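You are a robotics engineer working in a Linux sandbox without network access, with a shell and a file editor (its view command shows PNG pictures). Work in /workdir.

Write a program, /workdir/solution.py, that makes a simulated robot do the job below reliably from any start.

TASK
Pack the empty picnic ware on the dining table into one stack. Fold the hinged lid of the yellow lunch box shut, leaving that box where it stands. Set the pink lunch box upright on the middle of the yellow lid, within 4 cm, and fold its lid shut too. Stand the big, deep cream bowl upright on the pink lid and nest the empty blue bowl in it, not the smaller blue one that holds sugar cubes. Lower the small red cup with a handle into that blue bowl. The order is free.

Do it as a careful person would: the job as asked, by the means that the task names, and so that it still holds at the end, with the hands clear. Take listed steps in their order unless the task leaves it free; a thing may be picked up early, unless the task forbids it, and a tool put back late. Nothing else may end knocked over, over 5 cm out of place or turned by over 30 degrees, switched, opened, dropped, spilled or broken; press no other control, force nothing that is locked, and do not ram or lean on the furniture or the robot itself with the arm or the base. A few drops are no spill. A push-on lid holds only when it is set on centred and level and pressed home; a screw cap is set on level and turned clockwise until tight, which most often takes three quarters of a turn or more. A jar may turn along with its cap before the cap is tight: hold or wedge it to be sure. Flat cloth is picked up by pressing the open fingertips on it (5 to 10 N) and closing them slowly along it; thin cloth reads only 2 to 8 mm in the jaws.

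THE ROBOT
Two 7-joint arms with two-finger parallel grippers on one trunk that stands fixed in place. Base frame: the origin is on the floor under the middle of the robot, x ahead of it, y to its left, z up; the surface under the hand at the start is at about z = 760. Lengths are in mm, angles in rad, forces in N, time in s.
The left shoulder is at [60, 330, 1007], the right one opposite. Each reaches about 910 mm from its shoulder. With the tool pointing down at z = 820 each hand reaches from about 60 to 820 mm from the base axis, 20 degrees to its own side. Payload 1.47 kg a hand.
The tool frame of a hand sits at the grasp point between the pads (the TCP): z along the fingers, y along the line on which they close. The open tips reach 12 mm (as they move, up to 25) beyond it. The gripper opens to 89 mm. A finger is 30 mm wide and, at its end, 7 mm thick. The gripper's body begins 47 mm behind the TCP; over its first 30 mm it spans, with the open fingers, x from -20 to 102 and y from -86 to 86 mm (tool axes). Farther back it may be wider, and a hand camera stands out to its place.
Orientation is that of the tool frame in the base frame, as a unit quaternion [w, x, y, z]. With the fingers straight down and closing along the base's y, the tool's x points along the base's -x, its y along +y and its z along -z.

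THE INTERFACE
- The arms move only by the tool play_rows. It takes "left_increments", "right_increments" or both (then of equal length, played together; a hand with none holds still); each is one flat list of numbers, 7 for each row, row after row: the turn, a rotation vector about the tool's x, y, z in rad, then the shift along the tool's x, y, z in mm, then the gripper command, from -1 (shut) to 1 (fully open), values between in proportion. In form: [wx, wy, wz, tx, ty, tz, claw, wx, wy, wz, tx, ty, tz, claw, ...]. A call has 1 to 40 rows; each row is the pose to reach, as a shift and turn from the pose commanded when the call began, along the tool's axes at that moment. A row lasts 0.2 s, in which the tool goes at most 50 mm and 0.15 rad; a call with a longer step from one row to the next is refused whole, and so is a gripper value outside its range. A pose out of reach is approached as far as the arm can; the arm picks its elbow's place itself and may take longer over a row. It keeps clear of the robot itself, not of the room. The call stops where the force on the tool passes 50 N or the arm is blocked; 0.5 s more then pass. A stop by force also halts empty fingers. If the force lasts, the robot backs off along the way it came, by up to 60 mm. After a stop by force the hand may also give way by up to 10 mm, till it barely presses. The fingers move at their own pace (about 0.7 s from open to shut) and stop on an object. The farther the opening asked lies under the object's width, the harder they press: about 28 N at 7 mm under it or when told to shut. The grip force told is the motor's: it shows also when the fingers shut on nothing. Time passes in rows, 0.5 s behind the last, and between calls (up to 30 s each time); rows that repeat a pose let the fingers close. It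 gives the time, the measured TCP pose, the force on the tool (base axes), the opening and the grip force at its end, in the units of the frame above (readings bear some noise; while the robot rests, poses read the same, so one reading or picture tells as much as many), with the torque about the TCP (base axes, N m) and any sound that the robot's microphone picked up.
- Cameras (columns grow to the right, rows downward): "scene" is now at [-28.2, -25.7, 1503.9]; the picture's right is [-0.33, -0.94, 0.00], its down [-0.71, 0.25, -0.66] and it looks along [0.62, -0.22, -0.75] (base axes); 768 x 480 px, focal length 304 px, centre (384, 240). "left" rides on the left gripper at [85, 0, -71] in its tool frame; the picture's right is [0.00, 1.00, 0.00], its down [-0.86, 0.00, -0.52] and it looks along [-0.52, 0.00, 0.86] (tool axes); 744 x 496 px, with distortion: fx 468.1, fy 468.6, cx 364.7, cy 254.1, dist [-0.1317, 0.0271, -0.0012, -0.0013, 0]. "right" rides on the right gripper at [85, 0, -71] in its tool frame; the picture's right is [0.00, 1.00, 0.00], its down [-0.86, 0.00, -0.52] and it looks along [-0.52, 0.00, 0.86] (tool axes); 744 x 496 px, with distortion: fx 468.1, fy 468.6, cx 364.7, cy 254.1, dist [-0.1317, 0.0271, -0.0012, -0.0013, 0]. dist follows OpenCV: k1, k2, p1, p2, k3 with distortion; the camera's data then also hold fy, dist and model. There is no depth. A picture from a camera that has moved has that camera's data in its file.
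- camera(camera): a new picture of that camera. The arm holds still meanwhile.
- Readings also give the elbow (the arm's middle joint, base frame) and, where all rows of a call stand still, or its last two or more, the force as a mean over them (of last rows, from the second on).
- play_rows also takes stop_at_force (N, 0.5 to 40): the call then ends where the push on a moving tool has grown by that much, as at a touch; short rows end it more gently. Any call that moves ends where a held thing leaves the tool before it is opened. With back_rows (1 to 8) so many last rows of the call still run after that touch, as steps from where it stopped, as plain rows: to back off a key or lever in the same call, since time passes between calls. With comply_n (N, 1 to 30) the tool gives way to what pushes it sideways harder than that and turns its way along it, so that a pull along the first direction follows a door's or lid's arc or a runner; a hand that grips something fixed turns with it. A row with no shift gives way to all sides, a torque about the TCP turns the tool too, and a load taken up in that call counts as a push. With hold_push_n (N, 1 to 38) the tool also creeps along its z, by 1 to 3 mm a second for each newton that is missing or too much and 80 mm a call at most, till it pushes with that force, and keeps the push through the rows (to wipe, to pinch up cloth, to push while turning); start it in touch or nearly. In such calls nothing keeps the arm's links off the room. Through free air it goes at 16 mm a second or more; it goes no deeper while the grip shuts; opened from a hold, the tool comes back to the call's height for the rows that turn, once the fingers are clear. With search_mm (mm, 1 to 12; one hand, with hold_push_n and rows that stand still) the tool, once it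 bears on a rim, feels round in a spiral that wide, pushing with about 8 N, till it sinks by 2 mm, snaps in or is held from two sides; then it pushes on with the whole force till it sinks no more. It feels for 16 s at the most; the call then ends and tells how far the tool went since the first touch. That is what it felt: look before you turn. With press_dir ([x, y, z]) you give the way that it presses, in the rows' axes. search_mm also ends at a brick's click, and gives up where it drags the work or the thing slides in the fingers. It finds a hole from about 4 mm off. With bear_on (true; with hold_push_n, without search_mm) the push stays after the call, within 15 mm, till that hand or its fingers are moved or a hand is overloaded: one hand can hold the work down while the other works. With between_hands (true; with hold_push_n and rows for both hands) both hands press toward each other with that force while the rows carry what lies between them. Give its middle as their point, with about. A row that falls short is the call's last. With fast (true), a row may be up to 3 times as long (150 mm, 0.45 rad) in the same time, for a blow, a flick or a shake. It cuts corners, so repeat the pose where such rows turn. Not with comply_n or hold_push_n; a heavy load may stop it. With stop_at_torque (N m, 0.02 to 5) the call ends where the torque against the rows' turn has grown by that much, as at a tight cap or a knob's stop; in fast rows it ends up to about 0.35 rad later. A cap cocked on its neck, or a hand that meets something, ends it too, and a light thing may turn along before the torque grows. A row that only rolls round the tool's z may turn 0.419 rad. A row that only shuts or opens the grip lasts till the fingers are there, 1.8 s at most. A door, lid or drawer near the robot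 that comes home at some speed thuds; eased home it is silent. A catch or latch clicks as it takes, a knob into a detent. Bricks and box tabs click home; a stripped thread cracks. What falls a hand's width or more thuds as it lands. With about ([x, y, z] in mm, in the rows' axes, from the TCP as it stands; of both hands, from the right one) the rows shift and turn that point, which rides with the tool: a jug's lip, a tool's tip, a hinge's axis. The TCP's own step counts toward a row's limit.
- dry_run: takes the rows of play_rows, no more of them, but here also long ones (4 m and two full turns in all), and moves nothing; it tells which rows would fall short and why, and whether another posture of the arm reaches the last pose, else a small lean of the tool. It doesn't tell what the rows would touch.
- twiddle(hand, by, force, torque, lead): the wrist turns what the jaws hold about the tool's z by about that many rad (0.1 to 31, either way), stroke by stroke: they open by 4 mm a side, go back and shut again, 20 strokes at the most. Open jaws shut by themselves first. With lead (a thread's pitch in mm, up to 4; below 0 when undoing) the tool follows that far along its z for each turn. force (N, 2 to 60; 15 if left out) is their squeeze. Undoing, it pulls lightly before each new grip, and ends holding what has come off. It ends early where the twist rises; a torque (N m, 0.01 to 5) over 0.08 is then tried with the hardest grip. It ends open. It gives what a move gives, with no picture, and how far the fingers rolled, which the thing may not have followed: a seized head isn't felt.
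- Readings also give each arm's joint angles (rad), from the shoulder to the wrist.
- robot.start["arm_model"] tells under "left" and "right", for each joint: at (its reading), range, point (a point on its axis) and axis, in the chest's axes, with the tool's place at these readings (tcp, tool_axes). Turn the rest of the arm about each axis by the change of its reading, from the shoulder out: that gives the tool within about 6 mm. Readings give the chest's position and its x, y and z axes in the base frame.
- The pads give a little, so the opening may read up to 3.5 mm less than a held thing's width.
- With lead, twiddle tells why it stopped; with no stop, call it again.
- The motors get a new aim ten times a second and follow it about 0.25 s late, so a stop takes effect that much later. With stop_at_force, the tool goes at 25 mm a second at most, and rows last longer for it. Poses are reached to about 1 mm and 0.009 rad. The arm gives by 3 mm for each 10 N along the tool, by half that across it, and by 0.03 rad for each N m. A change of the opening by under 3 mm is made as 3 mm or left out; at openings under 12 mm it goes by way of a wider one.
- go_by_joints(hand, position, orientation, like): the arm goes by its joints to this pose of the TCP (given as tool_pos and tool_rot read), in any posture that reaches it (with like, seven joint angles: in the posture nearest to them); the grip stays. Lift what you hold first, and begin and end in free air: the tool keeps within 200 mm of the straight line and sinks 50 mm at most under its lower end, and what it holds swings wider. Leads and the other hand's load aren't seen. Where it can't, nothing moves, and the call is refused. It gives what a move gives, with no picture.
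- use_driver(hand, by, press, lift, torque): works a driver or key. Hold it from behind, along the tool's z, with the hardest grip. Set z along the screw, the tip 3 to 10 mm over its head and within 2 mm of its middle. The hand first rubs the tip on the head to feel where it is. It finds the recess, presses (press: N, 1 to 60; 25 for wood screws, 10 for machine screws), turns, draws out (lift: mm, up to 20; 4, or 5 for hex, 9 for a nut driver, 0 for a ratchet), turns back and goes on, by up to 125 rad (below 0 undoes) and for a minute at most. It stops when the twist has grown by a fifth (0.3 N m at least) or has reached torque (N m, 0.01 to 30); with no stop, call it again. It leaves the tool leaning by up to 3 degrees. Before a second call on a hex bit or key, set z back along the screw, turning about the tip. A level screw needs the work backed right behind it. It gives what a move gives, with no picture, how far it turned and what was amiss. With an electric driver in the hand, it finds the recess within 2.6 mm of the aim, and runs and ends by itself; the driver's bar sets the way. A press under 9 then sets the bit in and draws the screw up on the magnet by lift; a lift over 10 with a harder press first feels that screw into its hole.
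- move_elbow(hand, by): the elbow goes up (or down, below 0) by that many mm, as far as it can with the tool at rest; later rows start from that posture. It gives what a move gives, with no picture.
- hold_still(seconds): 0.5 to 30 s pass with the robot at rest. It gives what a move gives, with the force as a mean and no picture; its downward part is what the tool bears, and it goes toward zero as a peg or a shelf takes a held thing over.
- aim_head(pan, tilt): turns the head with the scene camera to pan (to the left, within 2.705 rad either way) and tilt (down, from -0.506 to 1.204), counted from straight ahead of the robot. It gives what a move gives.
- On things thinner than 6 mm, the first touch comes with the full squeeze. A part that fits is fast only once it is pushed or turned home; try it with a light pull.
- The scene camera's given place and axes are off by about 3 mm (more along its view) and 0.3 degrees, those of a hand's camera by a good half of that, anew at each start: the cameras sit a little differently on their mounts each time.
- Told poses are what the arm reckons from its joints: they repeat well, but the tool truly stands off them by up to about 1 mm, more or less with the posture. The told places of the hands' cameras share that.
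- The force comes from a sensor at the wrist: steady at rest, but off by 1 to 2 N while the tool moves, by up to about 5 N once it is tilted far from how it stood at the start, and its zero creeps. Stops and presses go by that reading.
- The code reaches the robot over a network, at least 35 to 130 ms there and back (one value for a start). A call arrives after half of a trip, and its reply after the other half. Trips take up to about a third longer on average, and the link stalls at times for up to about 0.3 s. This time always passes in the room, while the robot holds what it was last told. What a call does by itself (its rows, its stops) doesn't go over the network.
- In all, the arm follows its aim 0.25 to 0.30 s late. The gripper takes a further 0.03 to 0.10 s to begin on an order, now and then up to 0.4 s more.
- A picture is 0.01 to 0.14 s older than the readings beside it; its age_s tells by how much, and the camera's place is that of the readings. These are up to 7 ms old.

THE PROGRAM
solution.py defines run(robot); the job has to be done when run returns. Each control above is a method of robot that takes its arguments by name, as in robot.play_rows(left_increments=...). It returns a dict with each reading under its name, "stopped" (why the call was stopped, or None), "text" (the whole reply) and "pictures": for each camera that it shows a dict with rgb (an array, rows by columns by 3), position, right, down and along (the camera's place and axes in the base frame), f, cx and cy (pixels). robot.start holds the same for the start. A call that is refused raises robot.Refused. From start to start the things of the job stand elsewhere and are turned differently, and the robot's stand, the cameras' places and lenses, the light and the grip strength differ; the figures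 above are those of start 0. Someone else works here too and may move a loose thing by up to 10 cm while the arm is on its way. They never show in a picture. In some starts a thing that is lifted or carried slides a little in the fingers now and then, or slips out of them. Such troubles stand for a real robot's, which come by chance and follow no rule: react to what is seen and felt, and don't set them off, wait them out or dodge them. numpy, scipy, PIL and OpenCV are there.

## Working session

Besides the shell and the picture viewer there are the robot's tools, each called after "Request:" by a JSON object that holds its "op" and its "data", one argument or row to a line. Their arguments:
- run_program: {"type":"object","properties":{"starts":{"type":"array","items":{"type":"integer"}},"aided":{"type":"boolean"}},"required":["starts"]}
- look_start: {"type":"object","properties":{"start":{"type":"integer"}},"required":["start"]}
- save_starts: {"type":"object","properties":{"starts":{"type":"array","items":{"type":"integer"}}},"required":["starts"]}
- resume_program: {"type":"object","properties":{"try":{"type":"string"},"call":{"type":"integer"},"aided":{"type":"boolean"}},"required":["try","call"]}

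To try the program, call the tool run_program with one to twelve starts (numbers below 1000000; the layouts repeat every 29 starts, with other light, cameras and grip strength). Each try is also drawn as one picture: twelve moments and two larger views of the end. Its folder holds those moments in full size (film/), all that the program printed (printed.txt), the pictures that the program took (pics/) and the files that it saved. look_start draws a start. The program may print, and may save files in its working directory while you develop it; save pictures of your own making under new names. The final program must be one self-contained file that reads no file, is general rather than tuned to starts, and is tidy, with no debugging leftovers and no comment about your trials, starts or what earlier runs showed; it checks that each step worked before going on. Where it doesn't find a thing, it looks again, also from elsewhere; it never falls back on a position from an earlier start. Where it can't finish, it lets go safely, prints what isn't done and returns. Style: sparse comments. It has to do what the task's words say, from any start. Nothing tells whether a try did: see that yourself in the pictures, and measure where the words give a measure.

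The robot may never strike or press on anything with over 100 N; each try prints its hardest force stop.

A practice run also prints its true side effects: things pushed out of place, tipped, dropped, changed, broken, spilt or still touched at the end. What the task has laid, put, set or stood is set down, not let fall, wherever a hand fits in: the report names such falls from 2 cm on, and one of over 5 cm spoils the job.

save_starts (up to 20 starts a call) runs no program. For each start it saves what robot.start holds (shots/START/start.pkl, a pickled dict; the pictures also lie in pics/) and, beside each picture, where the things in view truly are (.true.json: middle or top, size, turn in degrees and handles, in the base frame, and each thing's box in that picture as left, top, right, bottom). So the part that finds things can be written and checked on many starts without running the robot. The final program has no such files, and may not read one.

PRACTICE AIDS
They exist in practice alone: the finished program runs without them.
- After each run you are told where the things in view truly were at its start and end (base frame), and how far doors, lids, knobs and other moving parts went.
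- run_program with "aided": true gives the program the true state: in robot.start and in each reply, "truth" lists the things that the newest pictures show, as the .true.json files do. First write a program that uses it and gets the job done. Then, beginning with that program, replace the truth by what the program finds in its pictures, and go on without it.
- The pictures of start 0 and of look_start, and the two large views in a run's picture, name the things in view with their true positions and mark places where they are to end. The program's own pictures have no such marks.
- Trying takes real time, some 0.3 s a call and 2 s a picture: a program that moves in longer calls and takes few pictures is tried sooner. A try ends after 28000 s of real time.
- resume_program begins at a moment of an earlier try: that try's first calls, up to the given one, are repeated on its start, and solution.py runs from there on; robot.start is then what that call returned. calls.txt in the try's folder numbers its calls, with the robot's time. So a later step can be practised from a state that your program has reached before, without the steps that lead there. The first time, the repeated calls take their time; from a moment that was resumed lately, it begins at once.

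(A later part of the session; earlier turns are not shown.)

```bash
cd /workdir && cat src/10_shapes.py src/20_sight.py
```

```text
"""Packs the picnic ware into one stack. Lengths in mm, angles in rad, poses as 4x4 matrices."""
from contextlib import suppress
from copy import copy
from dataclasses import dataclass, replace
from functools import lru_cache

import cv2
import numpy as np
from scipy.spatial import ConvexHull
from scipy.spatial.transform import Rotation

X, Y, Z = np.eye(3)
FLAT = np.array([1.0, 1.0, 0.0])
TABLE = 760.0
rad = np.radians


# ---------------------------------------------------------------- geometry

def unit(v):
    return v / np.linalg.norm(v)


def rot(vector):
    return Rotation.from_rotvec(vector).as_matrix()


def rotvec(matrix):
    return Rotation.from_matrix(matrix).as_rotvec()


def heading(angle):
    return np.array([np.cos(angle), np.sin(angle), 0.0])


def azimuth(v):
    return np.arctan2(v[1], v[0])


def pose(position=(0, 0, 0), axes=np.eye(3)):
    T = np.eye(4)
    T[:3, :3], T[:3, 3] = axes, position
    return T


def apply(T, points):
    return points @ T[:3, :3].T + T[:3, 3]


def shifted(T, by):
    return pose(T[:3, 3] + by, T[:3, :3])


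def backed(T, by):
    return shifted(T, -by * T[:3, 2])


def turn_about(point, vector):
    R = rot(vector)
    return pose(point - R @ point, R)


def axes_from(z, y):
    z = unit(z)
    y = unit(y - z * (y @ z))
    return np.column_stack([np.cross(y, z), y, z])


def apart(a, b):
    return np.linalg.norm((a - b) * FLAT)


def circle(radius, z, n=28):
    t = np.linspace(0, 2 * np.pi, n, endpoint=False)
    return np.column_stack([radius * np.cos(t), radius * np.sin(t), np.full(n, z)])


def oblong(half_x, half_y, corner, z):
    t = np.concatenate([np.linspace(0, np.pi / 2, 5) + k * np.pi / 2 for k in range(4)])
    sx, sy = np.repeat([1, -1, -1, 1], 5), np.repeat([1, 1, -1, -1], 5)
    return np.column_stack([sx * (half_x - corner) + corner * np.cos(t),
                            sy * (half_y - corner) + corner * np.sin(t), np.full(20, z)])


def block(xs, ys, zs, step=None):
    axes = [np.linspace(lo, hi, 2 + int(abs(hi - lo) / step) if step else 2) for lo, hi in (xs, ys, zs)]
    return np.stack(np.meshgrid(*axes), -1).reshape(-1, 3)


# ---------------------------------------------------------------- the ware

@dataclass(eq=False)
class Part:
    """A convex piece in its thing's frame. A mouth is the flat opening of a vessel."""
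    paint: str
    points: np.ndarray
    kind: str = "body"

    def __post_init__(self):
        self.planes = None if self.kind == "mouth" else np.unique(ConvexHull(self.points).equations.round(3), axis=0)


# A box's x points from its hinge to its catch; the cup's x points to its handle.
BOXES = ("yellow", "pink")
BOX_RIM, BOX_TOP, BOX_HALF_LENGTH = 43.0, 74.0, 105.0
HINGE = np.array([-71.0, 0.0, 44.0])
LID_OPEN = rad(105)
CUP_RADIUS, CUP_HEIGHT = 28.5, 55.0
CUP_LEAN = rad(17)  # propped on its handle
CUP_LYING = [rot(rad(81) * Y) @ rot(side * rad(70) * Z) for side in (-1, 1)]  # on its side, mouth toward x
BOWLS = {"cream": dict(radius=85.0, height=70.0, flare=rad(16), floor=5.0, profile=[(71, 21), (51, 0)]),
         "blue": dict(radius=74.0, height=59.5, flare=rad(20), floor=5.0, profile=[(59, 18), (43, 0)])}


def box_parts(paint):
    body = [oblong(69, BOX_HALF_LENGTH, 22, BOX_RIM), oblong(63, 99, 20, 1)]
    lid = [oblong(69, BOX_HALF_LENGTH, 22, 44), oblong(65, 101, 21, 68), oblong(58, 94, 18, BOX_TOP - 1)]
    return [Part(paint, np.vstack(body)), Part(paint, np.vstack(lid), "lid")]


def bowl_parts(paint):
    bowl = BOWLS[paint]
    rim = circle(bowl["radius"], bowl["height"])
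    return [Part(paint, np.vstack([rim] + [circle(r, z) for r, z in bowl["profile"]]), "shell"),
            Part(paint, rim, "mouth")]


def cup_parts():
    bead = 4.3 * np.vstack([circle(1, 0, 8), [Z, -Z]])
    spine = np.array([[27, 0, 47], [48, 0, 46], [57, 0, 40], [58, 0, 28], [51, 0, 16], [24, 0, 13]])
    handle = [Part("cup", np.vstack([a + bead, b + bead]), "handle") for a, b in zip(spine, spine[1:])]
    body = Part("cup", np.vstack([circle(CUP_RADIUS, CUP_HEIGHT), circle(27, 46), circle(20, 0)]))
    return [body, Part("lining", circle(26, CUP_HEIGHT), "mouth")] + handle


PARTS = {"yellow": box_parts("yellow"), "pink": box_parts("pink"),
         "cream": bowl_parts("cream"), "blue": bowl_parts("blue"), "cup": cup_parts()}


@dataclass(frozen=True, eq=False)
class Thing:
    name: str
    T: np.ndarray
    lid: float = 0.0
    match: float = 0.0

    @property
    def at(self):
        return self.T[:3, 3]

    @property
    def tilt(self):
        return np.arccos(np.clip(self.T[2, 2], -1, 1))

    @property
    def lying(self):
        return self.tilt > rad(50)

    @property
    def middle(self):
        return apply(self.T, PARTS[self.name][0].points.mean(0))

    def frame(self, part):
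        return self.T @ turn_about(HINGE, -self.lid * Y) if part.kind == "lid" else self.T

    def points(self):
        return np.vstack([apply(self.frame(part), part.points) for part in PARTS[self.name]])

    def distance(self, points, kinds=("body", "lid", "shell", "handle")):
        """How near the nearest of the points comes; below 0 inside."""
        points = points[np.linalg.norm(points - self.at, axis=1) < 280]
        nearest = 100.0
        for part in PARTS[self.name] if len(points) else []:
            local = apply(np.linalg.inv(self.frame(part)), points)
            if part.kind == "shell" and part.kind in kinds:
                bowl = BOWLS[self.name]
                knots = np.array([(bowl["radius"], bowl["height"]), *bowl["profile"], (0, 0)])
                wall = np.linspace(knots[:-1], knots[1:], 12).reshape(-1, 2)
                across = np.hypot(local[:, 0], local[:, 1])
                nearest = min(nearest, np.hypot(across[:, None] - wall[:, 0], local[:, 2:] - wall[:, 1]).min() - 4)
            elif part.kind in kinds:
                nearest = min(nearest, (local @ part.planes[:, :3].T + part.planes[:, 3]).max(1).min())
        return nearest

    def stands_over(self, other):
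        return apart(self.at, other.at) < 60 and self.at[2] > other.at[2]

    def resting_on(self, height):
        return replace(self, T=shifted(self.T, (height - self.points()[:, 2].min()) * Z))


# ---------------------------------------------------------------- the gripper

def tip_reach(gap):
    return np.interp(gap, [0, 20, 40, 58, 75, 89], [24.5, 25.3, 24.3, 21.6, 17.4, 12.0])


def finger_blocks(gap, step=None):
    tip, face = tip_reach(gap), gap / 2
    return [block((-15, 15), (side * face, side * (face + thick)), (tip - back, tip - front), step)
            for side in (-1, 1) for thick, front, back in ((7, 0, 14), (13, 14, 42))]


def linkage_blocks(gap, step=None):
    tip, face, knee = tip_reach(gap), gap / 2, 52 + 0.39 * gap
    return [block((-8, 8), (side * face, side * out), (tip - back, tip - front), step)
            for side in (-1, 1) for out, front, back in ((face + 26, 42, 60), (knee, 60, 100))]


def body_blocks(step=None):
    """Palm, wrist column and camera."""
    return [block((-22, 22), (-50, 50), (-95, -47), step), block((-35, 35), (-50, 50), (-290, -95), step and 2 * step),
            block((76, 108), (-14, 14), (-98, -62), step)]


# ---------------------------------------------------------------- seeing

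WOOD = np.array([185.0, 131.0, 79.0])
WARE_PAINTS = ("yellow", "pink", "cream", "blue", "red")


def ramp(value, start, full):
    return np.clip((value - start) / (full - start), 0, 1)


def hue_sat_val(rgb):
    hue, sat, val = cv2.split(cv2.cvtColor(np.float32(rgb) / 255, cv2.COLOR_RGB2HSV))
    return (hue + 90) % 360 - 90, sat, val


def colour_gains(view):
    """White balance of a camera, taken from the commonest colour on the table: its wood."""
    spots, _ = view.project(block((300, 850), (-450, 500), (TABLE, TABLE), 10))
    pixels = view.read(view.rgb, spots)[view.read(view.open, spots) > 0.99]
    pixels = pixels[(pixels.min(1) > 25) & (pixels[:, 1] > 70) & (pixels.max(1) < 253)]
    casts = np.log(pixels / WOOD)
    casts = casts - casts[:, 1:2]
    cast = np.zeros(3)
    for width in (0.45, 0.3, 0.2, 0.15, 0.15):
        alike = (np.abs(casts - cast) < [width, 1, 1.5 * width]).all(1)
        if alike.sum() > 100:
            cast = np.median(casts[alike], axis=0)
    return np.exp(-np.clip(cast, -0.4, 0.4))


def paints(rgb):
    hue, sat, val = hue_sat_val(rgb)
    lit = ramp(val, 0.16, 0.26)
    golden = ramp(hue, 33.5, 37.5) * ramp(hue, 74, 68) * lit
    deep = ramp(sat - np.interp(hue, [35, 42, 50, 60], [0.72, 0.58, 0.43, 0.27]).astype(np.float32), -0.04, 0.04)
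    rosy = ramp(hue, -75, -65) * ramp(hue - 12 * ramp(sat, 0.3, 0.55), 6, -2) * ramp(sat, 0.07, 0.14) * lit
    lit_by_blue = np.maximum(ramp(hue, 250, 262), ramp(hue, -8, -14)) * ramp(sat - val / 2, 0.28, 0.38)
    found = {
        "yellow": golden * deep,
        "cream": golden * (1 - deep) * ramp(sat, 0.06, 0.14),
        "pink": rosy * ramp(sat, 0.74, 0.64),
        "red": ramp(hue, -14, -8) * ramp(hue, 21, 14) * ramp(sat, 0.5, 0.62) * ramp(val, 0.08, 0.16),
        "blue": ramp(hue, 180, 195) * ramp(hue, 250, 235) * ramp(sat, 0.15, 0.3) * ramp(val, 0.12, 0.24),
        "white": ramp(sat, 0.4, 0.28) * ramp(val, 0.22, 0.32),
        "wood": ramp(hue, 19, 23) * ramp(hue, 37.5, 34.5) * ramp(sat, 0.25, 0.35) * ramp(val, 0.12, 0.2),
    }
    found["red"] = np.maximum(found["red"], lit_by_blue * ramp(val, 0.05, 0.1))
    found["cup"] = np.maximum(found["red"], found["white"])
    found["lining"] = np.maximum(found["white"], 0.65 * (1 - found["red"]))  # it takes on the colour around it
    found["dim"] = ramp(val, 0.26, 0.16)
    found["ware"] = np.max([found[paint] for paint in WARE_PAINTS], axis=0)
    found["vague"] = np.max([found["ware"], ramp(sat, 0.3, 0.2), ramp(val, 0.14, 0.08)], axis=0)
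    return found


class View:
    """A picture without distortion, with its colours sorted."""

    def __init__(self, picture, gains, hidden=()):
        self.origin = np.asarray(picture["position"], float)
        self.axes = np.array([picture["right"], picture["down"], picture["along"]], float)
        self.centre = np.array([picture["cx"], picture["cy"]], float)
        self.f = picture["f"]
        rgb = picture["rgb"]
        self.size = rgb.shape[1::-1]
        self.open = np.ones(rgb.shape[:2], np.float32)
        self.doubt = 0.55 if "dist" in picture else 1.0
        if "dist" in picture:
            lens = np.array([[self.f, 0, self.centre[0]], [0, picture["fy"], self.centre[1]], [0, 0, 1]])
            self.f *= 0.93
            pinhole = np.array([[self.f, 0, self.centre[0]], [0, self.f, self.centre[1]], [0, 0, 1]])
            maps = cv2.initUndistortRectifyMap(lens, np.asarray(picture["dist"], float), None, pinhole,
                                               self.size, cv2.CV_32FC1)
            rgb = cv2.remap(rgb, *maps, cv2.INTER_LINEAR)
            self.open = cv2.erode(cv2.remap(self.open, *maps, cv2.INTER_NEAREST), np.ones((3, 3), np.uint8))
        for corners in hidden:
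            self.draw(self.open, corners, 0)
        self.rgb = cv2.GaussianBlur(np.float32(np.minimum(rgb * gains, 255)), (0, 0), 0.7)
        self.paint = paints(self.rgb)

    def project(self, points):
        local = (points - self.origin) @ self.axes.T
        depth = local[..., 2]
        return self.centre + self.f * local[..., :2] / np.maximum(depth, 1)[..., None], depth

    def draw(self, image, points, value):
        pixels, depth = self.project(points)
        if (depth > 15).sum() > 2:
            cv2.fillConvexPoly(image, cv2.convexHull(np.int32(pixels[depth > 15] * 8)), value, shift=3)

    def past(self, things, around=()):
        """The same view, blind where these things, or the outer walls of the bowls around, stand in the way."""
        view = copy(self)
        view.open = self.open.copy()
        for bowl in around:
            clear = np.ones_like(self.open)
            for value, part in enumerate(PARTS[bowl.name]):
                self.draw(clear, apply(bowl.T, part.points), value)
            view.open *= clear
        for thing in things:
            for part in self.shown_parts(thing):
                self.draw(view.open, apply(thing.frame(part), part.points), 0)
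        return view

    def read(self, image, pixels):
        grid = np.float32(np.clip(pixels, -9, 9999))
        values = cv2.remap(image, grid if grid.ndim == 3 else grid[None], None, cv2.INTER_LINEAR)
        return values if grid.ndim == 3 else values[0]

    def evidence(self, paint, points):
        """1 where the points show that paint, -1 on plain background, 0 where they may be hidden."""
        pixels, _ = self.project(points)
        own = self.read(self.paint[paint], pixels)
        vague = self.read(self.paint["vague"], pixels)
        if paint == "white":
            vague = vague * (1 - self.read(self.paint["red"], pixels))
        return (own - (1 - np.maximum(own, vague))) * self.read(self.open, pixels)

    def shown_parts(self, thing):
        mouths = [part for part in PARTS[thing.name] if part.kind == "mouth"]
        facing = mouths and unit(self.origin - apply(thing.T, mouths[0].points.mean(0))) @ thing.T[:3, 2] > 0.15
        return [part for part in PARTS[thing.name] if part.kind != ("shell" if facing else "mouth")]

    def filling(self, thing):
        """As shares of the thing's silhouette: all that suits it, its main colour, and all that could show."""
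        labels = np.zeros(self.open.shape, np.uint8)
        for part in sorted(self.shown_parts(thing), key=lambda part: part.kind == "mouth"):
            self.draw(labels, apply(thing.frame(part), part.points), 1 + (part.paint == "lining"))
        if not labels.any():
            return np.zeros(3)
        band = int(min((50 if thing.name in BOXES else 22) * self.f / max(self.project(thing.at)[1], 1), 90))
        x, y, w, h = cv2.boundingRect(labels)
        box = np.s_[max(y - band, 0):y + h + band, max(x - band, 0):x + w + band]
        labels, colour = labels[box], self.paint["red" if thing.name == "cup" else thing.name][box]
        own = np.choose(labels, [0, self.paint[thing.name][box], np.sqrt(self.paint["lining"][box])])
        unhidden = np.maximum(own, 1 - np.maximum(self.paint["ware"][box] - colour, self.paint["dim"][box]))
        beside = cv2.distanceTransform(np.uint8(labels == 0), cv2.DIST_L2, 3)
        due = np.where(labels > 0, unhidden, colour * (beside < band) * (beside > band / 8))
        weight = self.open[box] / np.count_nonzero(labels)
        return np.array([(share * weight).sum() for share in (own, colour * (labels > 0), due)])

    def outline(self, thing, spacing):
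        """Per part: points of the thing's contour in the room, and their outward normals in the picture."""
        hulls = []
        for part in self.shown_parts(thing):
            points = apply(thing.frame(part), part.points)
            pixels, depth = self.project(points)
            points, pixels = points[depth > 15], pixels[depth > 15]
            if len(points) < 4:
                continue
            order = cv2.convexHull(np.float32(pixels), returnPoints=False).ravel()
            sides = np.roll(pixels[order], -1, 0) - pixels[order]
            normals = sides[:, ::-1] * [1, -1] / np.maximum(np.linalg.norm(sides, axis=1), 1e-9)[:, None]
            hulls.append((part, points[order], normals, (normals * pixels[order]).sum(1)))
        for part, corners, normals, _ in hulls:
            sides = np.roll(corners, -1, 0) - corners
            run = np.r_[0, np.cumsum(np.linalg.norm(sides, axis=1))]
            marks = np.arange(spacing / 2, run[-1], spacing)
            k = np.searchsorted(run, marks, side="right") - 1
            points = corners[k] + sides[k] * ((marks - run[k]) / np.diff(run)[k])[:, None]
            pixels, _ = self.project(points)
            keep = self.read(self.open, pixels) > 0.99 if len(points) else np.zeros(0, bool)
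            if part.paint == "cup" and part.kind == "body" and unit(self.origin - thing.at) @ thing.T[:3, 2] > 0.82:
                keep &= (points - thing.at) @ thing.T[:3, 2] > 44  # from above, the glaze mirrors its ground
            for other, _, other_normals, offsets in hulls:
                if other is not part and other.paint == part.paint:
                    margin = -0.1 if part.kind == other.kind else 1.5
                    keep &= (pixels @ other_normals.T - offsets).max(1) > margin
            if keep.any():
                yield part, points[keep], normals[k][keep]

    def edges(self, paint, points, normals, reach):
        """Seeks the paint's edge along each normal. Gives its offset (mm), strength, and if the place shows."""
        pixels, depth = self.project(points)
        mm = depth / self.f
        stride = np.maximum(1.0, reach / mm / 18)
        steps = np.arange(-21, 22)
        line = pixels[:, None] + normals[:, None] * (steps * stride[:, None])[..., None]
        own, rgb, clear = (self.read(image, line) for image in (self.paint[paint], self.rgb, self.open))
        inner, outer = (own[:, :-6] + own[:, 1:-5]) / 2, (own[:, 5:-1] + own[:, 6:]) / 2
        contrast = np.linalg.norm(rgb[:, 2:-4] - rgb[:, 4:-2], axis=2)
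        offsets = steps[3:-3] * (stride * mm)[:, None]
        span = np.maximum(reach, 3 * mm)[:, None]
        strength = inner * (np.maximum(inner - outer, 0) + 0.25) * np.sqrt(contrast / 40)
        strength *= (np.minimum(clear[:, :-6], clear[:, 6:]) > 0.99) * (np.abs(offsets) <= span)
        best = np.argmax(strength * (1 - 0.4 * (offsets / span) ** 2), axis=1)
        rows = np.arange(len(points))
        around = np.clip(best[:, None] + [-1, 0, 1], 0, offsets.shape[1] - 1)
        weights = contrast[rows[:, None], around] ** 2 + 1e-6
        offset = (offsets[rows[:, None], around] * weights).sum(1) / weights.sum(1)
        vague = self.read(self.paint["vague"], line[:, 18])
        shows = np.maximum(own[:, 18], 1 - vague) * (np.minimum(clear[:, 18], clear[:, 24]) > 0.99)
        return offset, ramp(strength[rows, best], 0.15, 0.5), shows, depth


# How far a fit may stray from its guess: shift x, y, z, turn x, y, z, and the lid.
LEVEL = np.array([40, 40, 0.05, 1e-4, 1e-4, 0.5, 0.3])
LOOSE = np.array([40, 40, 30, 0.4, 0.4, 0.5, 0.3])
IN_HAND = np.array([3, 3, 20, 0.08, 0.08, 0.05, 0.1])


def fit(guess, views, slack=LEVEL, reach=22):
    """Draws a thing's contour onto the edges in the views, each of which may be a little off sideways."""
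    errors = [view.doubt * np.hypot(3, 0.005 * np.linalg.norm(guess.at - view.origin)) for view in views]
    slack = np.r_[slack, np.repeat(errors, 2)]
    thing, moved = guess, np.zeros(len(slack))
    spacing = 4 if guess.name == "cup" else 7

    def as_seen(k):
        return replace(thing, T=shifted(thing.T, moved[7 + 2 * k:9 + 2 * k] @ views[k].axes[:2]))

    for span in (reach, reach, reach * 0.7, reach * 0.5, reach * 0.3, 4, 3, 3):
        normal, pull = np.diag(1 / slack ** 2), -moved / slack ** 2
        on_edge = showing = total = 0.0
        for k, view in enumerate(views):
            for part, points, normals in view.outline(as_seen(k), spacing):
                offset, strength, shows, depth = view.edges(part.paint, points, normals, span)
                slant = ((view.project(points)[0] - view.centre) * normals).sum(1) / view.f
                outward = normals @ view.axes[:2] - slant[:, None] * view.axes[2]
                J = np.zeros((len(points), len(slack)))
                J[:, :3], J[:, 3:6] = outward, np.cross(points - thing.at, outward)
                if thing.name in BOWLS:
                    J[:, 3:6] -= np.outer(J[:, 3:6] @ thing.T[:3, 2], thing.T[:3, 2])
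                if part.kind == "lid" and guess.lid > 0:
                    J[:, 6] = (np.cross(points - apply(thing.T, HINGE), thing.T[:3, 1]) * outward).sum(1)
                J[:, 7 + 2 * k:9 + 2 * k] = normals
                noise = 0.8 + depth / view.f * 1.2
                weight = strength / (1 + (offset / np.maximum(span / 2.5, noise)) ** 2) ** 2 / (4 * noise ** 2)
                normal += (J.T * weight) @ J
                pull += (J.T * weight) @ offset
                hit = strength * (np.abs(offset) < 1 + 1.3 * noise)
                on_edge += hit.sum()
                showing += np.maximum(shows, hit).sum()
                total += len(points)
        step = np.linalg.solve(normal, pull)
        moved += step
        lid = np.clip(thing.lid + step[6], 0, LID_OPEN + 0.03) if thing.name in BOXES else 0.0
        thing = Thing(thing.name, pose(thing.at + step[:3], rot(step[3:6]) @ thing.T[:3, :3]), lid)
    own, coloured, due = sum(view.filling(as_seen(k)) for k, view in enumerate(views))
    return replace(thing, match=on_edge / max(showing, 0.45 * total, 25) * min(own, 7 * coloured) / max(due, 0.2))


def attitudes(name):
    """The ways in which a thing may rest, each at many turns."""
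    if name in BOWLS:
        return [(Thing(name, pose()), [0])]
    turns = np.linspace(0, 2 * np.pi, 24, endpoint=False)
    if name == "cup":
        return [(Thing(name, pose(axes=axes)), turns) for axes in (np.eye(3), *CUP_LYING)]
    return [(Thing(name, pose(), lid), turns) for lid in (LID_OPEN, 0.0)]


def candidates(name, views, floors):
    """Coarse places where the views show the thing's colours in its shape. A floor is a middle and a radius."""
    cell, margin = 6.0, 32
    xs, ys = np.arange(0, 1130, cell), np.arange(-780, 830, cell)
    plane = np.stack(np.meshgrid(xs, ys, [0.0], indexing="ij"), -1)[:, :, 0]
    layers = {}

    def votes(paint, spots):
        total = 0.0
        for i, j, k in np.int32(np.round(spots / cell)):
            if (paint, k) not in layers:
                layers[paint, k] = sum(view.evidence(paint, plane + k * cell * Z) for view in views)
            total = total + layers[paint, k][margin + i:i - margin, margin + j:j - margin]
        return total / len(spots)

    def tally(thing):
        groups = {}
        for part in PARTS[name]:
            if part.kind != ("shell" if thing.T[2, 2] > 0.5 else "mouth"):
                middle = part.points.mean(0)
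                spots = [middle] if part.kind == "handle" else middle + 0.85 * (part.points[::2] - middle)
                paint = {"cup": "red", "lining": "white"}.get(part.paint, part.paint)
                groups.setdefault((part.kind, paint), []).extend(apply(thing.frame(part), np.array(spots)))
        counts = {kind: votes(paint, np.array(spots)) for (kind, paint), spots in groups.items()}
        handle, counts = counts.pop("handle", 0), np.array(list(counts.values()))
        return 0.2 * handle + (counts.min(0) if name == "cup" else counts.mean(0))

    for middle, radius in floors:
        if middle[2] > TABLE:
            yield Thing(name, pose(middle))
        on_floor = np.linalg.norm(plane - middle * FLAT, axis=2)[margin:-margin, margin:-margin] < radius
        for shape, turns in attitudes(name):
            turned = [replace(shape, T=pose(axes=rot(turn * Z)) @ shape.T).resting_on(middle[2]) for turn in turns]
            tallies = np.array([tally(thing) for thing in turned]) * on_floor
            for _ in range(3):
                k, i, j = np.unravel_index(np.argmax(tallies), tallies.shape)
                if tallies[k, i, j] > 0.15:
                    yield replace(turned[k], T=shifted(turned[k].T, [xs[i + margin], ys[j + margin], 0]))
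                tallies[:, max(i - 7, 0):i + 8, max(j - 7, 0):j + 8] = -9


def look_alikes(thing):
    """Other poses at the same place that a first fit may have missed."""
    if thing.name in BOXES:
        return [replace(thing, T=thing.T @ pose(axes=rot(turn * Z)), lid=lid)
                for turn in (0, np.pi) for lid in (0.0, LID_OPEN)]
    if thing.name in BOWLS:
        return []
    turns = np.arange(8) * np.pi / 4
    if thing.lying:
        rolled = thing.T @ pose(axes=rot(-np.sign(thing.T[2, 1]) * rad(140) * Z))
        return [replace(thing, T=turn_about(thing.middle, turn * Z) @ T) for T in (thing.T, rolled) for turn in turns]
    turned = [replace(thing, T=thing.T @ pose(axes=rot(turn * Z))) for turn in turns]
    return turned[1:] + [replace(cup, T=cup.T @ turn_about(20 * X, CUP_LEAN * Y)) for cup in turned]


def ranked(things):
    return sorted(things, key=lambda thing: min(thing.tilt, 0.3) / 5 + 0.05 * thing.lying - thing.match)


def search(name, views, floors):
    first = ranked(fit(guess, views) for guess in candidates(name, views, floors))
    distinct = [thing for k, thing in enumerate(first)
                if all(other.lying != thing.lying or apart(other.middle, thing.middle) > 30 for other in first[:k])]
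    return ranked(first + [fit(guess, views) for thing in distinct[:2] for guess in look_alikes(thing)])
```

```bash
cd /workdir && cat dev/mk.sh dev/ev.sh dev/trace.py dev/t4.py dev/t10.py; cat dev/sab.py dev/sab_cup.py; ls runs | tail -20
```

```text
#!/bin/sh
cd /workdir; cat "$@" > solution.py; python3 -m py_compile solution.py && wc -l solution.py
#!/bin/sh
# notable lines of a batch
cd /workdir; grep -H "SABOT\|SLID\|LOOSE\|UNSEEN\|MOVED\|>>>\|dry\|None T\|Error\|stopped.*\(blocked\|passed\|left the\)" runs/$1_*/log.txt | grep -v ">>> Done" | sed 's#runs/[0-9]*_start##; s#/log.txt##; s/the commanded pose is now the measured one//' | awk -F: '{k=$1; s=($0~/SLID/); if(!(s&&ps&&k==pk&&$0!~/stopped.*left the/&&substr($0,match($0,/rel\[.*\]/),RLENGTH)==pr)) print; ps=s; pk=k; pr=substr($0,match($0,/rel\[.*\]/),RLENGTH)}' | cut -c1-190


# ================= development trace
import sys,pickle,traceback,time
_LOG=None; _REC=[]; _TR={}
def _r(v): return '['+' '.join('%.0f'%x for x in v)+']'
def _log(*a): print(*a,file=_LOG)
def _true(name):
    L=_TR.get('now') or []
    for t in L:
        n=t['name']
        if name in BOXES and n==('lunch box lid' if name=='yellow' else 'second lunch box lid'):
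            ax=np.array(t['axis']); f=unit(np.cross(Z,ax)); B=[b for b in L if b['name']=='lunch box' and np.linalg.norm(np.array(b['centre'])-t['pivot'])<80]
            return 'T%s y%.0f lid%.0f'%(_r(np.array(t['pivot'])+71*f-22.5*Z if not B else B[0]['centre']),np.degrees(azimuth(f)),t['now'])+(' t%d'%B[0]['tilt'] if B else '')
        if n=={'cream':'mixing bowl','blue':'soup bowl','cup':'coffee cup'}.get(name):
            return 'T%s t%d'%(_r(t['centre']),t['tilt'])+(' y%.0f'%np.degrees(azimuth(np.array(t['handles'][0])-t['centre'])) if name=='cup' and 'handles' in t else '')
    return ''
def _d(t):
    if not t: return 'None'
    c=apply(t.T,np.array({'cup':[19,0,27.5],'cream':[0,0,35.5],'blue':[0,0,30.5]}.get(t.name,[0,0,21.5])))
    return '%s%s t%.0f'%(t.name,_r(c),np.degrees(t.tilt))+('' if t.name in BOWLS else ' y%.0f'%np.degrees(azimuth(t.T[:3,0])))+(' lid%.0f'%np.degrees(t.lid) if t.name in BOXES else '')+' m%.0f'%(t.match*100)
_call=Rig.call
def _c(self,control,**a):
    rep=_call(self,control,**a); self.n=getattr(self,'n',0)+1
    if rep.get('truth') is not None and control=='camera':
        if _TR.get('n')!=self.n-1: _TR['now']=[]
        _TR['now']=rep['truth']+_TR['now']; _TR['n']=self.n
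    _REC.append((self.n,control,a.get('camera'),{k:v for k,v in self.state.items() if k not in('pictures','arm_model')}))
    if control=='play_rows':
        h='left' if 'left_increments' in a else 'right'; s=self.state
        ex=[l for l in rep['text'].split('\n') if not l.startswith(('left_','right_','t:','chest','head','left joints allow','right joints allow','truth'))]
        ex=' | '.join(ex).replace('the force on the tool changed by as much as was asked','TOUCH').replace("; the commanded pose now lies on the row's line, as far along as the tool got",'')[:160]
        _log('   #%d t%.0f %s n%d %s F%s g%.1f %s %s'%(self.n,s['t'],h[0],len(a[h+'_increments'])//7,_r(s[h+'_tool_pos']),np.round(s[h+'_ft_force'],1).tolist(),s[h+'_finger_gap'],' '.join('%s=%s'%(k[:4],v) for k,v in a.items() if 'incr' not in k),ex+_slide(s)))
    return rep
Rig.call=_c
def _wrap(cls,name,fmt):
    f=getattr(cls,name)
    def g(self,*a,**k):
        r=f(self,*a,**k); _log(fmt(self,a,r)); return r
    setattr(cls,name,g)
_wrap(Job,'recognise',lambda s,a,r:' see #%d %s %s'%(s.rig.n,_d(r) if r else a[0]+' None',_true(a[0])))
_wrap(Job,'unmoved',lambda s,a,r:' near #%d %s %s %s'%(s.rig.n,_d(s.things[a[0]]),_true(a[0]),'' if r else 'MOVED'))
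_wrap(Load,'look',lambda s,a,r:' held #%d %s %s %s'%(s.hand.rig.n,_d(s.in_room),_true(s.name),'UNSEEN' if not s.in_sight else 'LOOSE' if s.loose else ''))
def _pl(s,a,r):
    if not r: return 'PLAN none'
    h,g,p,_=r; thing=s.things[a[0]]; o=s.others(a[0]); T=thing.T@g.T; G=p@g.T
    return ' '.join(map(str,('PLAN',thing.name,h.name,'at',_r(T[:3,3]),'z',np.round(T[:3,2],2),'x',np.round(T[:3,0],2),'cost %.1f'%pick_cost(h,thing,g,o,s.overview),'to',_r(G[:3,3]),'z',np.round(G[:3,2],2),'cost %.1f'%put_cost(h,thing.name,g,p,o))))
_wrap(Job,'plan',_pl)
_reaches=Hand.reaches
def _rc(self,*w):
    r=_reaches(self,*w); self.rig.dry=getattr(self.rig,'dry',0)+1
    if not r: _log(' dry run fails',self.name,_r(w[1][:3,3]),np.round(w[1][:3,2],2),_r(w[-1][:3,3]),np.round(w[-1][:3,2],2))
    return r
Hand.reaches=_rc
_li=Load.__init__
def _linit(self,hand,thing,grasp):
    _li(self,hand,thing,grasp); _TR['load']=self; _TR['rel']=None; _TR['t0']=hand.rig.state['t']; _slide(hand.rig.state)
Load.__init__=_linit
def _slide(st):
    L=_TR.get('load')
    if not L or not st.get('truth'): return ''
    if L.hand.opening>0: _TR['load']=None; return ''
    n={'pink':'lunch box','cream':'mixing bowl','blue':'soup bowl','cup':'coffee cup'}[L.name]
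    c=[t for t in st['truth'] if t['name']==n]
    if not c: return ' rel?'
    c=min(c,key=lambda t:np.linalg.norm(t['centre']-L.in_room.middle-20*Z))
    rel=apply(np.linalg.inv(L.hand.T),np.array(c['centre'],float))
    if _TR['rel'] is None: _TR['rel']=rel
    d=rel-_TR['rel']
    return ' +%.1fs rel%s t%d'%(st['t']-_TR['t0'],_r(d),c['tilt'])+(' SLID' if np.linalg.norm(d)>8 else '')
_run=run
def run(robot):
    global _LOG
    _LOG=open('log.txt','w',buffering=1); out=sys.stdout
    class Tee:
        def write(s,x): out.write(x); _LOG.write(x if x=='\n' else '>>> '+x)
        def flush(s): pass
    sys.stdout=Tee()
    try: _run(robot)
    except Exception: _log(traceback.format_exc()); out.write('CRASH '+traceback.format_exc()[-300:])
    finally: sys.stdout=out; pickle.dump(_REC,open('rec.pkl','wb'))
import sys,os; os.environ['OMP_NUM_THREADS']=os.environ['OPENBLAS_NUM_THREADS']='1'; sys.path.insert(0,'dev')
from replay import *
from multiprocessing import Pool
cv2.setNumThreads(1)
def one(d):
    R=Run(d); s=int(d.split('start')[1]); th=start_truth(s%29)
    n=[k for k in range(3,len(R.rec)) if all(R.rec[j-1][1]=='camera' for j in (k-2,k-1,k))][1]
    V=R.views(n); r=R.rig
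    W={n:Thing(n,pose(t['p']*[1,1,0]+TABLE*Z,rot(t['yaw']*Z)),t.get('lid',0)) for n,t in th.items()}
    if 'yellow' not in W: W['yellow']=R.truth(n)['yellow']
    W['yellow']=Thing('yellow',pose(W['yellow'].at*FLAT+TABLE*Z,W['yellow'].T[:3,:3])); line=f'{s:2d}'
    for n in STACK[1:]:
        O=[t for t in W.values() if t.name!=n]; G=goals(n,W[STACK[STACK.index(n)-1]])
        if n not in W: line+=' unseen'; continue
        P=sorted([p for h in r.hands for p in transfers(h,W[n],[(G,1,0)],O,V)],key=lambda p:p[0])
        if not P: line+=f' | {n} NOPLAN'; pl=G[0]
        else:
            _,h,g,pl,_=P[0]; T=W[n].T@g.T
            line+=f' | {n[:2]} {h.name[0]} {pick_cost(h,W[n],g,O,V):2.0f}+{put_cost(h,n,g,pl,O):2.0f} l{np.degrees(np.arccos(-T[2,2])):2.0f}@{np.degrees(azimuth(T[:3,2])):4.0f} c{np.degrees(azimuth(T[:3,0])):4.0f}'
        W[n]=replace(W[n],T=pl,lid=0)
    return line
if __name__=='__main__':
    ds={}
    for d in sorted(glob.glob('runs/01[0348]_*')): ds[int(d.split('start')[1])]=d
    with Pool(2) as P: print('\n'.join(P.map(one,[ds[k] for k in sorted(ds)])))
import sys; sys.path.insert(0,'dev')
from replay import *
r=Rig(Fake(pickle.load(open('shots/1/start.pkl','rb')))); rows=[]
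for f in sorted(glob.glob('runs/01[03489]_*/rec.pkl')):
    for n,c,_,st in pickle.load(open(f,'rb')):
        if c!='play_rows': continue
        r.state=st
        for h in r.hands:
            T=h.T; w=h.wrist(T); e=np.array(h.reading('elbow'))
            if w[2]<1120:
                d=unit(e-w); home=unit(h.shoulder-w)
                side=unit(np.cross(Z,home)); up=np.cross(home,side)
                rows.append((np.degrees(np.arcsin(d[2])),np.degrees(np.arccos(d@home)),np.degrees(np.arctan2(-h.side*d@side,d@up)),np.linalg.norm(w-h.shoulder),np.degrees(np.arccos(-T[2,2])),np.linalg.norm(e-w),np.linalg.norm(e-h.shoulder),np.degrees(np.arctan2(h.side*T[:3,2]@side,-T[:3,2]@up)),f[5:16],n))
A=np.array([x[:8] for x in rows]); print(len(A)); np.set_printoptions(suppress=True,linewidth=150)
print('slope bend swivel stretch lean fore upper toolswivel'); print(np.percentile(A,[0,1,5,50,95,99,100],axis=0).round(0))
for x in sorted(rows)[:40:3]: print(np.round(x[:8]),x[8:])
for lo in range(-50,50,15):
    q=A[(A[:,7]>lo)&(A[:,7]<lo+15)]
    if len(q): print('toolswivel',lo,len(q),np.percentile(q[:,2],[0,10,50,90,100]).round(0))
for lo in range(250,650,50):
    q=A[(A[:,3]>lo)&(A[:,3]<lo+50)]
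    if len(q): print('stretch',lo,len(q),'bend',np.percentile(q[:,1],[0,50,100]).round(0),'slope',np.percentile(q[:,0],[0,5,50]).round(0))

# ================= development: drops things on purpose
SAB=dict(names=('pink','cream','blue','cup'),seed=1,p=1.0)
_mv=Hand.move
def _smove(self,*w,step=30,turn=0.12,**o):
    L=_TR.get('load')
    if 'rng' not in SAB:
        SAB['rng']=r=np.random.default_rng(SAB['seed']+int(abs(self.rig.robot.start['pictures']['scene']['position'][0])*10)+int(self.rig.robot.start['left_tool_pos'][0]*10))
        SAB['at']={n:r.uniform(*SAB.get("span",(0.05,1.0))) for n in SAB['names'] if r.random()<SAB['p']}
    if L and L.hand is self and L.name in SAB['at'] and len(w)>1:
        if not hasattr(L,'total'): L.total=SAB['len']; L.done=0
        k=int(SAB['at'][L.name]*L.total)-L.done; L.done+=len(w)
        if k<len(w):
            del SAB['at'][L.name]
            _mv(self,*w[:max(k,1)],step=step,turn=turn); _log('SABOTAGE',_d(L.in_room))
            self.grip(66 if L.name=='cup' else 13); self.rig.call('hold_still',seconds=1.0); self.grip(0); return 'dropped'
    return _mv(self,*w,step=step,turn=turn,**o)
Hand.move=_smove
_br=best_route
def best_route(hand,target,things,load=None):
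    r=_br(hand,target,things,load); SAB['len']=len(hand.path([hand.T,*r],22,0.09)); return r

SAB.update(names=('cup',),seed=5)
_tf=transfers
def transfers(hand,thing,ways,others,views):
    return _tf(hand,thing,[(p,s,d+300*bool(s and thing.lying)) for p,s,d in ways],others,views)
SAB["span"]=(0.08,0.5)
015_start50
015_start51
016_start1
016_start2
017_start1
017_start11
017_start17
017_start20
018_start23
018_start24
018_start25
018_start26
018_start27
018_start28
019_start23
019_start24
019_start25
019_start26
019_start27
019_start28
```

```bash
cd /workdir && grep -h "leant" runs/*/log.txt | head -5 | cut -c1-400; grep -n "" runs/019_start27/log.txt | grep -v "^[0-9]*:   #" | tail -40 | cut -c1-200; cat dev/p2.py; cat dev/replay.py
```

```text
   #143 t258 r n9 [591 145 807] F[0.2, -0.5, -0.8] g71.6 stop=4.0 the right forearm leant on something, up to 17 N
   #144 t260 r n5 [598 110 850] F[0.2, -0.6, -1.2] g71.6  the right forearm leant on something, up to 12 N
92: see #91 cream[448 -155 943] t0 m89 T[446 -153 944] t0
93:PLAN blue right at [582 61 823] z [ 0.34 -0.   -0.94] x [ 0.  1. -0.] cost 2.3 to [374 -155 975] z [ 0.34 -0.   -0.94] cost 5.3
95: near #93 blue[652 66 791] t0 m98 T[653 65 791] t0 
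97: near #95 blue[652 66 791] t0 m98 T[653 65 791] t0 
102: held #101 blue[652 66 820] t1 m97 T[651 66 821] t1 
104: held #104 blue[518 -31 1046] t1 m93 T[517 -31 1047] t1 
106: held #107 blue[446 -155 1047] t0 m90 T[445 -154 1048] t1 
113: see #116 cup[604 258 788] t0 y24 m88 T[602 260 788] t0 y25
114: see #116 blue[443 -156 943] t0 m90 T[439 -153 944] t0
115:PLAN cup left at [585 250 807] z [ 0.24  0.1  -0.97] x [0.88 0.39 0.26] cost 1.5 to [432 -152 964] z [ 0.24 -0.09 -0.97] cost 5.1
117: near #118 cup[602 262 788] t0 y23 m98 T[602 260 788] t0 y25 
119: near #120 cup[604 262 788] t0 y24 m99 T[602 260 788] t0 y25 
124: held #126 cup[604 263 820] t1 y24 m91 T[602 260 819] t0 y25 
126:SABOTAGE cup[552 240 913] t1 y24 m91
132:>>> lower the cup into the blue bowl: cup slipped out
134: see #137 cup[594 170 778] t81 y45 m88 T[591 173 779] t84 y39
135: see #137 blue[443 -154 943] t0 m89 T[439 -153 944] t0
136:PLAN cup right at [593 139 802] z [-0.17  0.55 -0.82] x [ 0.8  -0.4  -0.44] cost 30.0 to [378 102 811] z [ 0.59  0.53 -0.62] cost 15.0
138: near #139 cup[592 173 778] t81 y42 m91 T[591 173 779] t84 y39 
140: near #141 cup[592 174 778] t81 y42 m93 T[591 173 779] t84 y39 
144:>>> lower the cup into the blue bowl: the fingers met something beside cup
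146: see #148 cup[594 169 778] t81 y45 m79 T[592 173 779] t84 y39
147: see #148 blue[437 -155 943] t0 m91 T[435 -155 944] t0
148:PLAN cup right at [594 138 802] z [-0.17  0.55 -0.82] x [ 0.8  -0.41 -0.44] cost 37.8 to [378 102 811] z [ 0.59  0.53 -0.62] cost 15.0
150: near #150 cup[593 173 778] t81 y42 m90 T[592 173 779] t84 y39 
152: near #152 cup[592 174 778] t81 y42 m93 T[592 173 779] t84 y39 
157: held #158 cup[591 175 809] t84 y43 m92 T[591 174 811] t84 y39 
159: held #161 cup[452 135 872] t37 y65 m94 T[452 134 872] t36 y63 
161: held #164 cup[416 132 893] t15 y78 m96 T[416 130 893] t14 y79 
163: held #167 cup[391 132 828] t0 y90 m93 T[391 130 827] t2 y91 
170: see #176 cup[393 125 787] t0 y90 m89 T[391 128 788] t0 y91
171: see #176 blue[437 -156 943] t0 m91 T[435 -155 944] t0
172:PLAN cup left at [393 109 807] z [ 0.   -0.26 -0.97] x [ 0.01 -0.97  0.26] cost 0.8 to [441 -162 964] z [ 0.13 -0.22 -0.97] cost 3.6
174: near #178 cup[391 128 788] t0 y91 m99 T[391 128 788] t0 y91 
176: near #180 cup[391 128 788] t0 y91 m98 T[391 128 788] t0 y91 
181: held #186 cup[391 129 819] t1 y91 m78 T[391 128 820] t0 y91 
183: held #189 cup[410 2 1043] t0 y104 m87 T[410 2 1045] t0 y104 
185: held #192 cup[431 -144 1045] t1 y120 m90 T[430 -144 1046] t1 y120 
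192: see #201 cup[433 -147 945] t0 y118 m93 T[431 -148 947] t0 y120
193:>>> Done.

import time
def run(robot):
    job=Job(robot); job.rig.call("aim_head", pan=0.05, tilt=0.95); job.survey()
    W=job.things; home=W['cup'].at; W['yellow']=replace(W['yellow'],lid=0.0)
    for n in ('pink','cream','blue'): W[n]=replace(W[n],T=goals(n,W[job.below(n)])[0],lid=0.0)
    r=np.random.default_rng(int(robot.start['left_tool_pos'][0]*10)); out=[]; t0=time.process_time(); k=0
    for i in range(24):
        while True:
            at=home+(W['yellow'].at-home)*(r.uniform(0,.8) if i%2 else 0)+r.normal(0,25,3)*FLAT
            cup=Thing('cup',pose(at,rot(r.uniform(0,6.28)*Z)@CUP_LYING[r.integers(2)]),match=.9).resting_on(TABLE)
            if clearance(cup.points()+5*Z,job.others('cup'))>3: break
        job.set_aside=set(); W['cup']=cup; s=''
        for step in range(5):
            try: hand,grasp,place,onto=job.plan('cup','blue'); k+=1
            except Trouble: s+=' NONE'; break
            c=pick_cost(hand,W['cup'],grasp,job.others('cup'),job.overview); p=put_cost(hand,'cup',grasp,place,job.others('cup'))
            W['cup']=replace(cup,T=place); job.set_aside.add('cup')
            s+=' %s%s%.0f+%.0f'%(hand.name[0],'B' if onto else 'L' if W['cup'].lying else 'U',c,p)
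            if onto: break
        out.append('[%.0f %.0f]@%.0f%s'%(*cup.at[:2],np.degrees(azimuth(cup.T[:3,2])),s))
    open('out.txt','w').write(' | '.join(out)+'\nsec/plan %.1f\n'%((time.process_time()-t0)/k))
import sys,os; sys.path.insert(0,'dev')
from t1 import *
for f in sorted(glob.glob('src/[45]?_*.py')): exec(open(f).read())
class Run:
    def __init__(s,d):
        s.d=d=glob.glob(f'runs/{d}*')[0] if not os.path.isdir(d) else d
        s.rec=pickle.load(open(d+'/rec.pkl','rb')); s.cams=[r for r in s.rec if r[1]=='camera']
        s.files=dict(zip([r[0] for r in s.cams],sorted(f for f in glob.glob(d+'/pics/*.png') if '/000_' not in f)))
        st=dict(s.rec[0][3]); st['pictures']={c:load(f'{d}/pics/000_{c}.png') for c in('scene','left','right')}
        s.rig=Rig(Fake(st))
    def view(s,n):
        _,_,c,st=s.rec[n-1]; s.rig.state=dict(st,pictures={c:load(s.files[n])}); return s.rig.view(c,s.rig.gains[c])
    def group(s,n):
        ns=[n]
        while s.rec[ns[0]-2][1]=='camera' and s.rec[ns[0]-2][2] not in [s.rec[k-1][2] for k in ns]: ns.insert(0,ns[0]-1)
        return ns
    def views(s,n): return [s.view(k) for k in s.group(n)]
    def truth(s,n):
        L=sum([s.rec[k-1][3].get('truth') or [] for k in s.group(n)],[]); out={}
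        for k,t in truth_things(L).items(): out[k]=Thing(k,pose(t['p'],rot(t['yaw']*Z)),t.get('lid',0))
        return out
def desc(t): return 'None' if not t else '%s [%.0f %.0f %.0f] t%.0f y%.0f lid%.0f m%.0f'%(t.name,*t.at,np.degrees(t.tilt),np.degrees(azimuth(t.T[:3,0])),np.degrees(t.lid),t.match*100)
def crop(v,things,at,half=190,size=480,raw=False):
    u,d=v.project(at); S=size/(2*half*v.f/max(d,150))
    im=cv2.warpAffine(np.uint8(v.rgb[:,:,::-1]*(0.6+0.4*v.open[...,None])),np.array([[S,0,size/2-S*u[0]],[0,S,size/2-S*u[1]]]),(size,size))
    for t in things:
        for part,P,N in v.outline(t,7):
            for q in v.project(P)[0]: cv2.circle(im,tuple(np.int32((q-u)*S+size/2+.5)),1,(0,140,0) if t.name!='yellow' else (255,0,0),-1)
    return im
if __name__=='__main__':
    R=Run(sys.argv[1]); ims=[]
    for n in map(int,sys.argv[3:]):
        V=R.views(n); T=R.truth(n); names=sys.argv[2].split(',')
        for k in names: print(n,desc(T[k]),'|',desc(fit(T[k],V)),'|',desc(fit(T[k],V,reach=8)))
        ims+=[crop(v,[T[k] for k in names],T[names[0]].middle+30*Z) for v in V]
    mont(ims,'view/a.png',3 if len(ims)%3==0 else 4,1)
```

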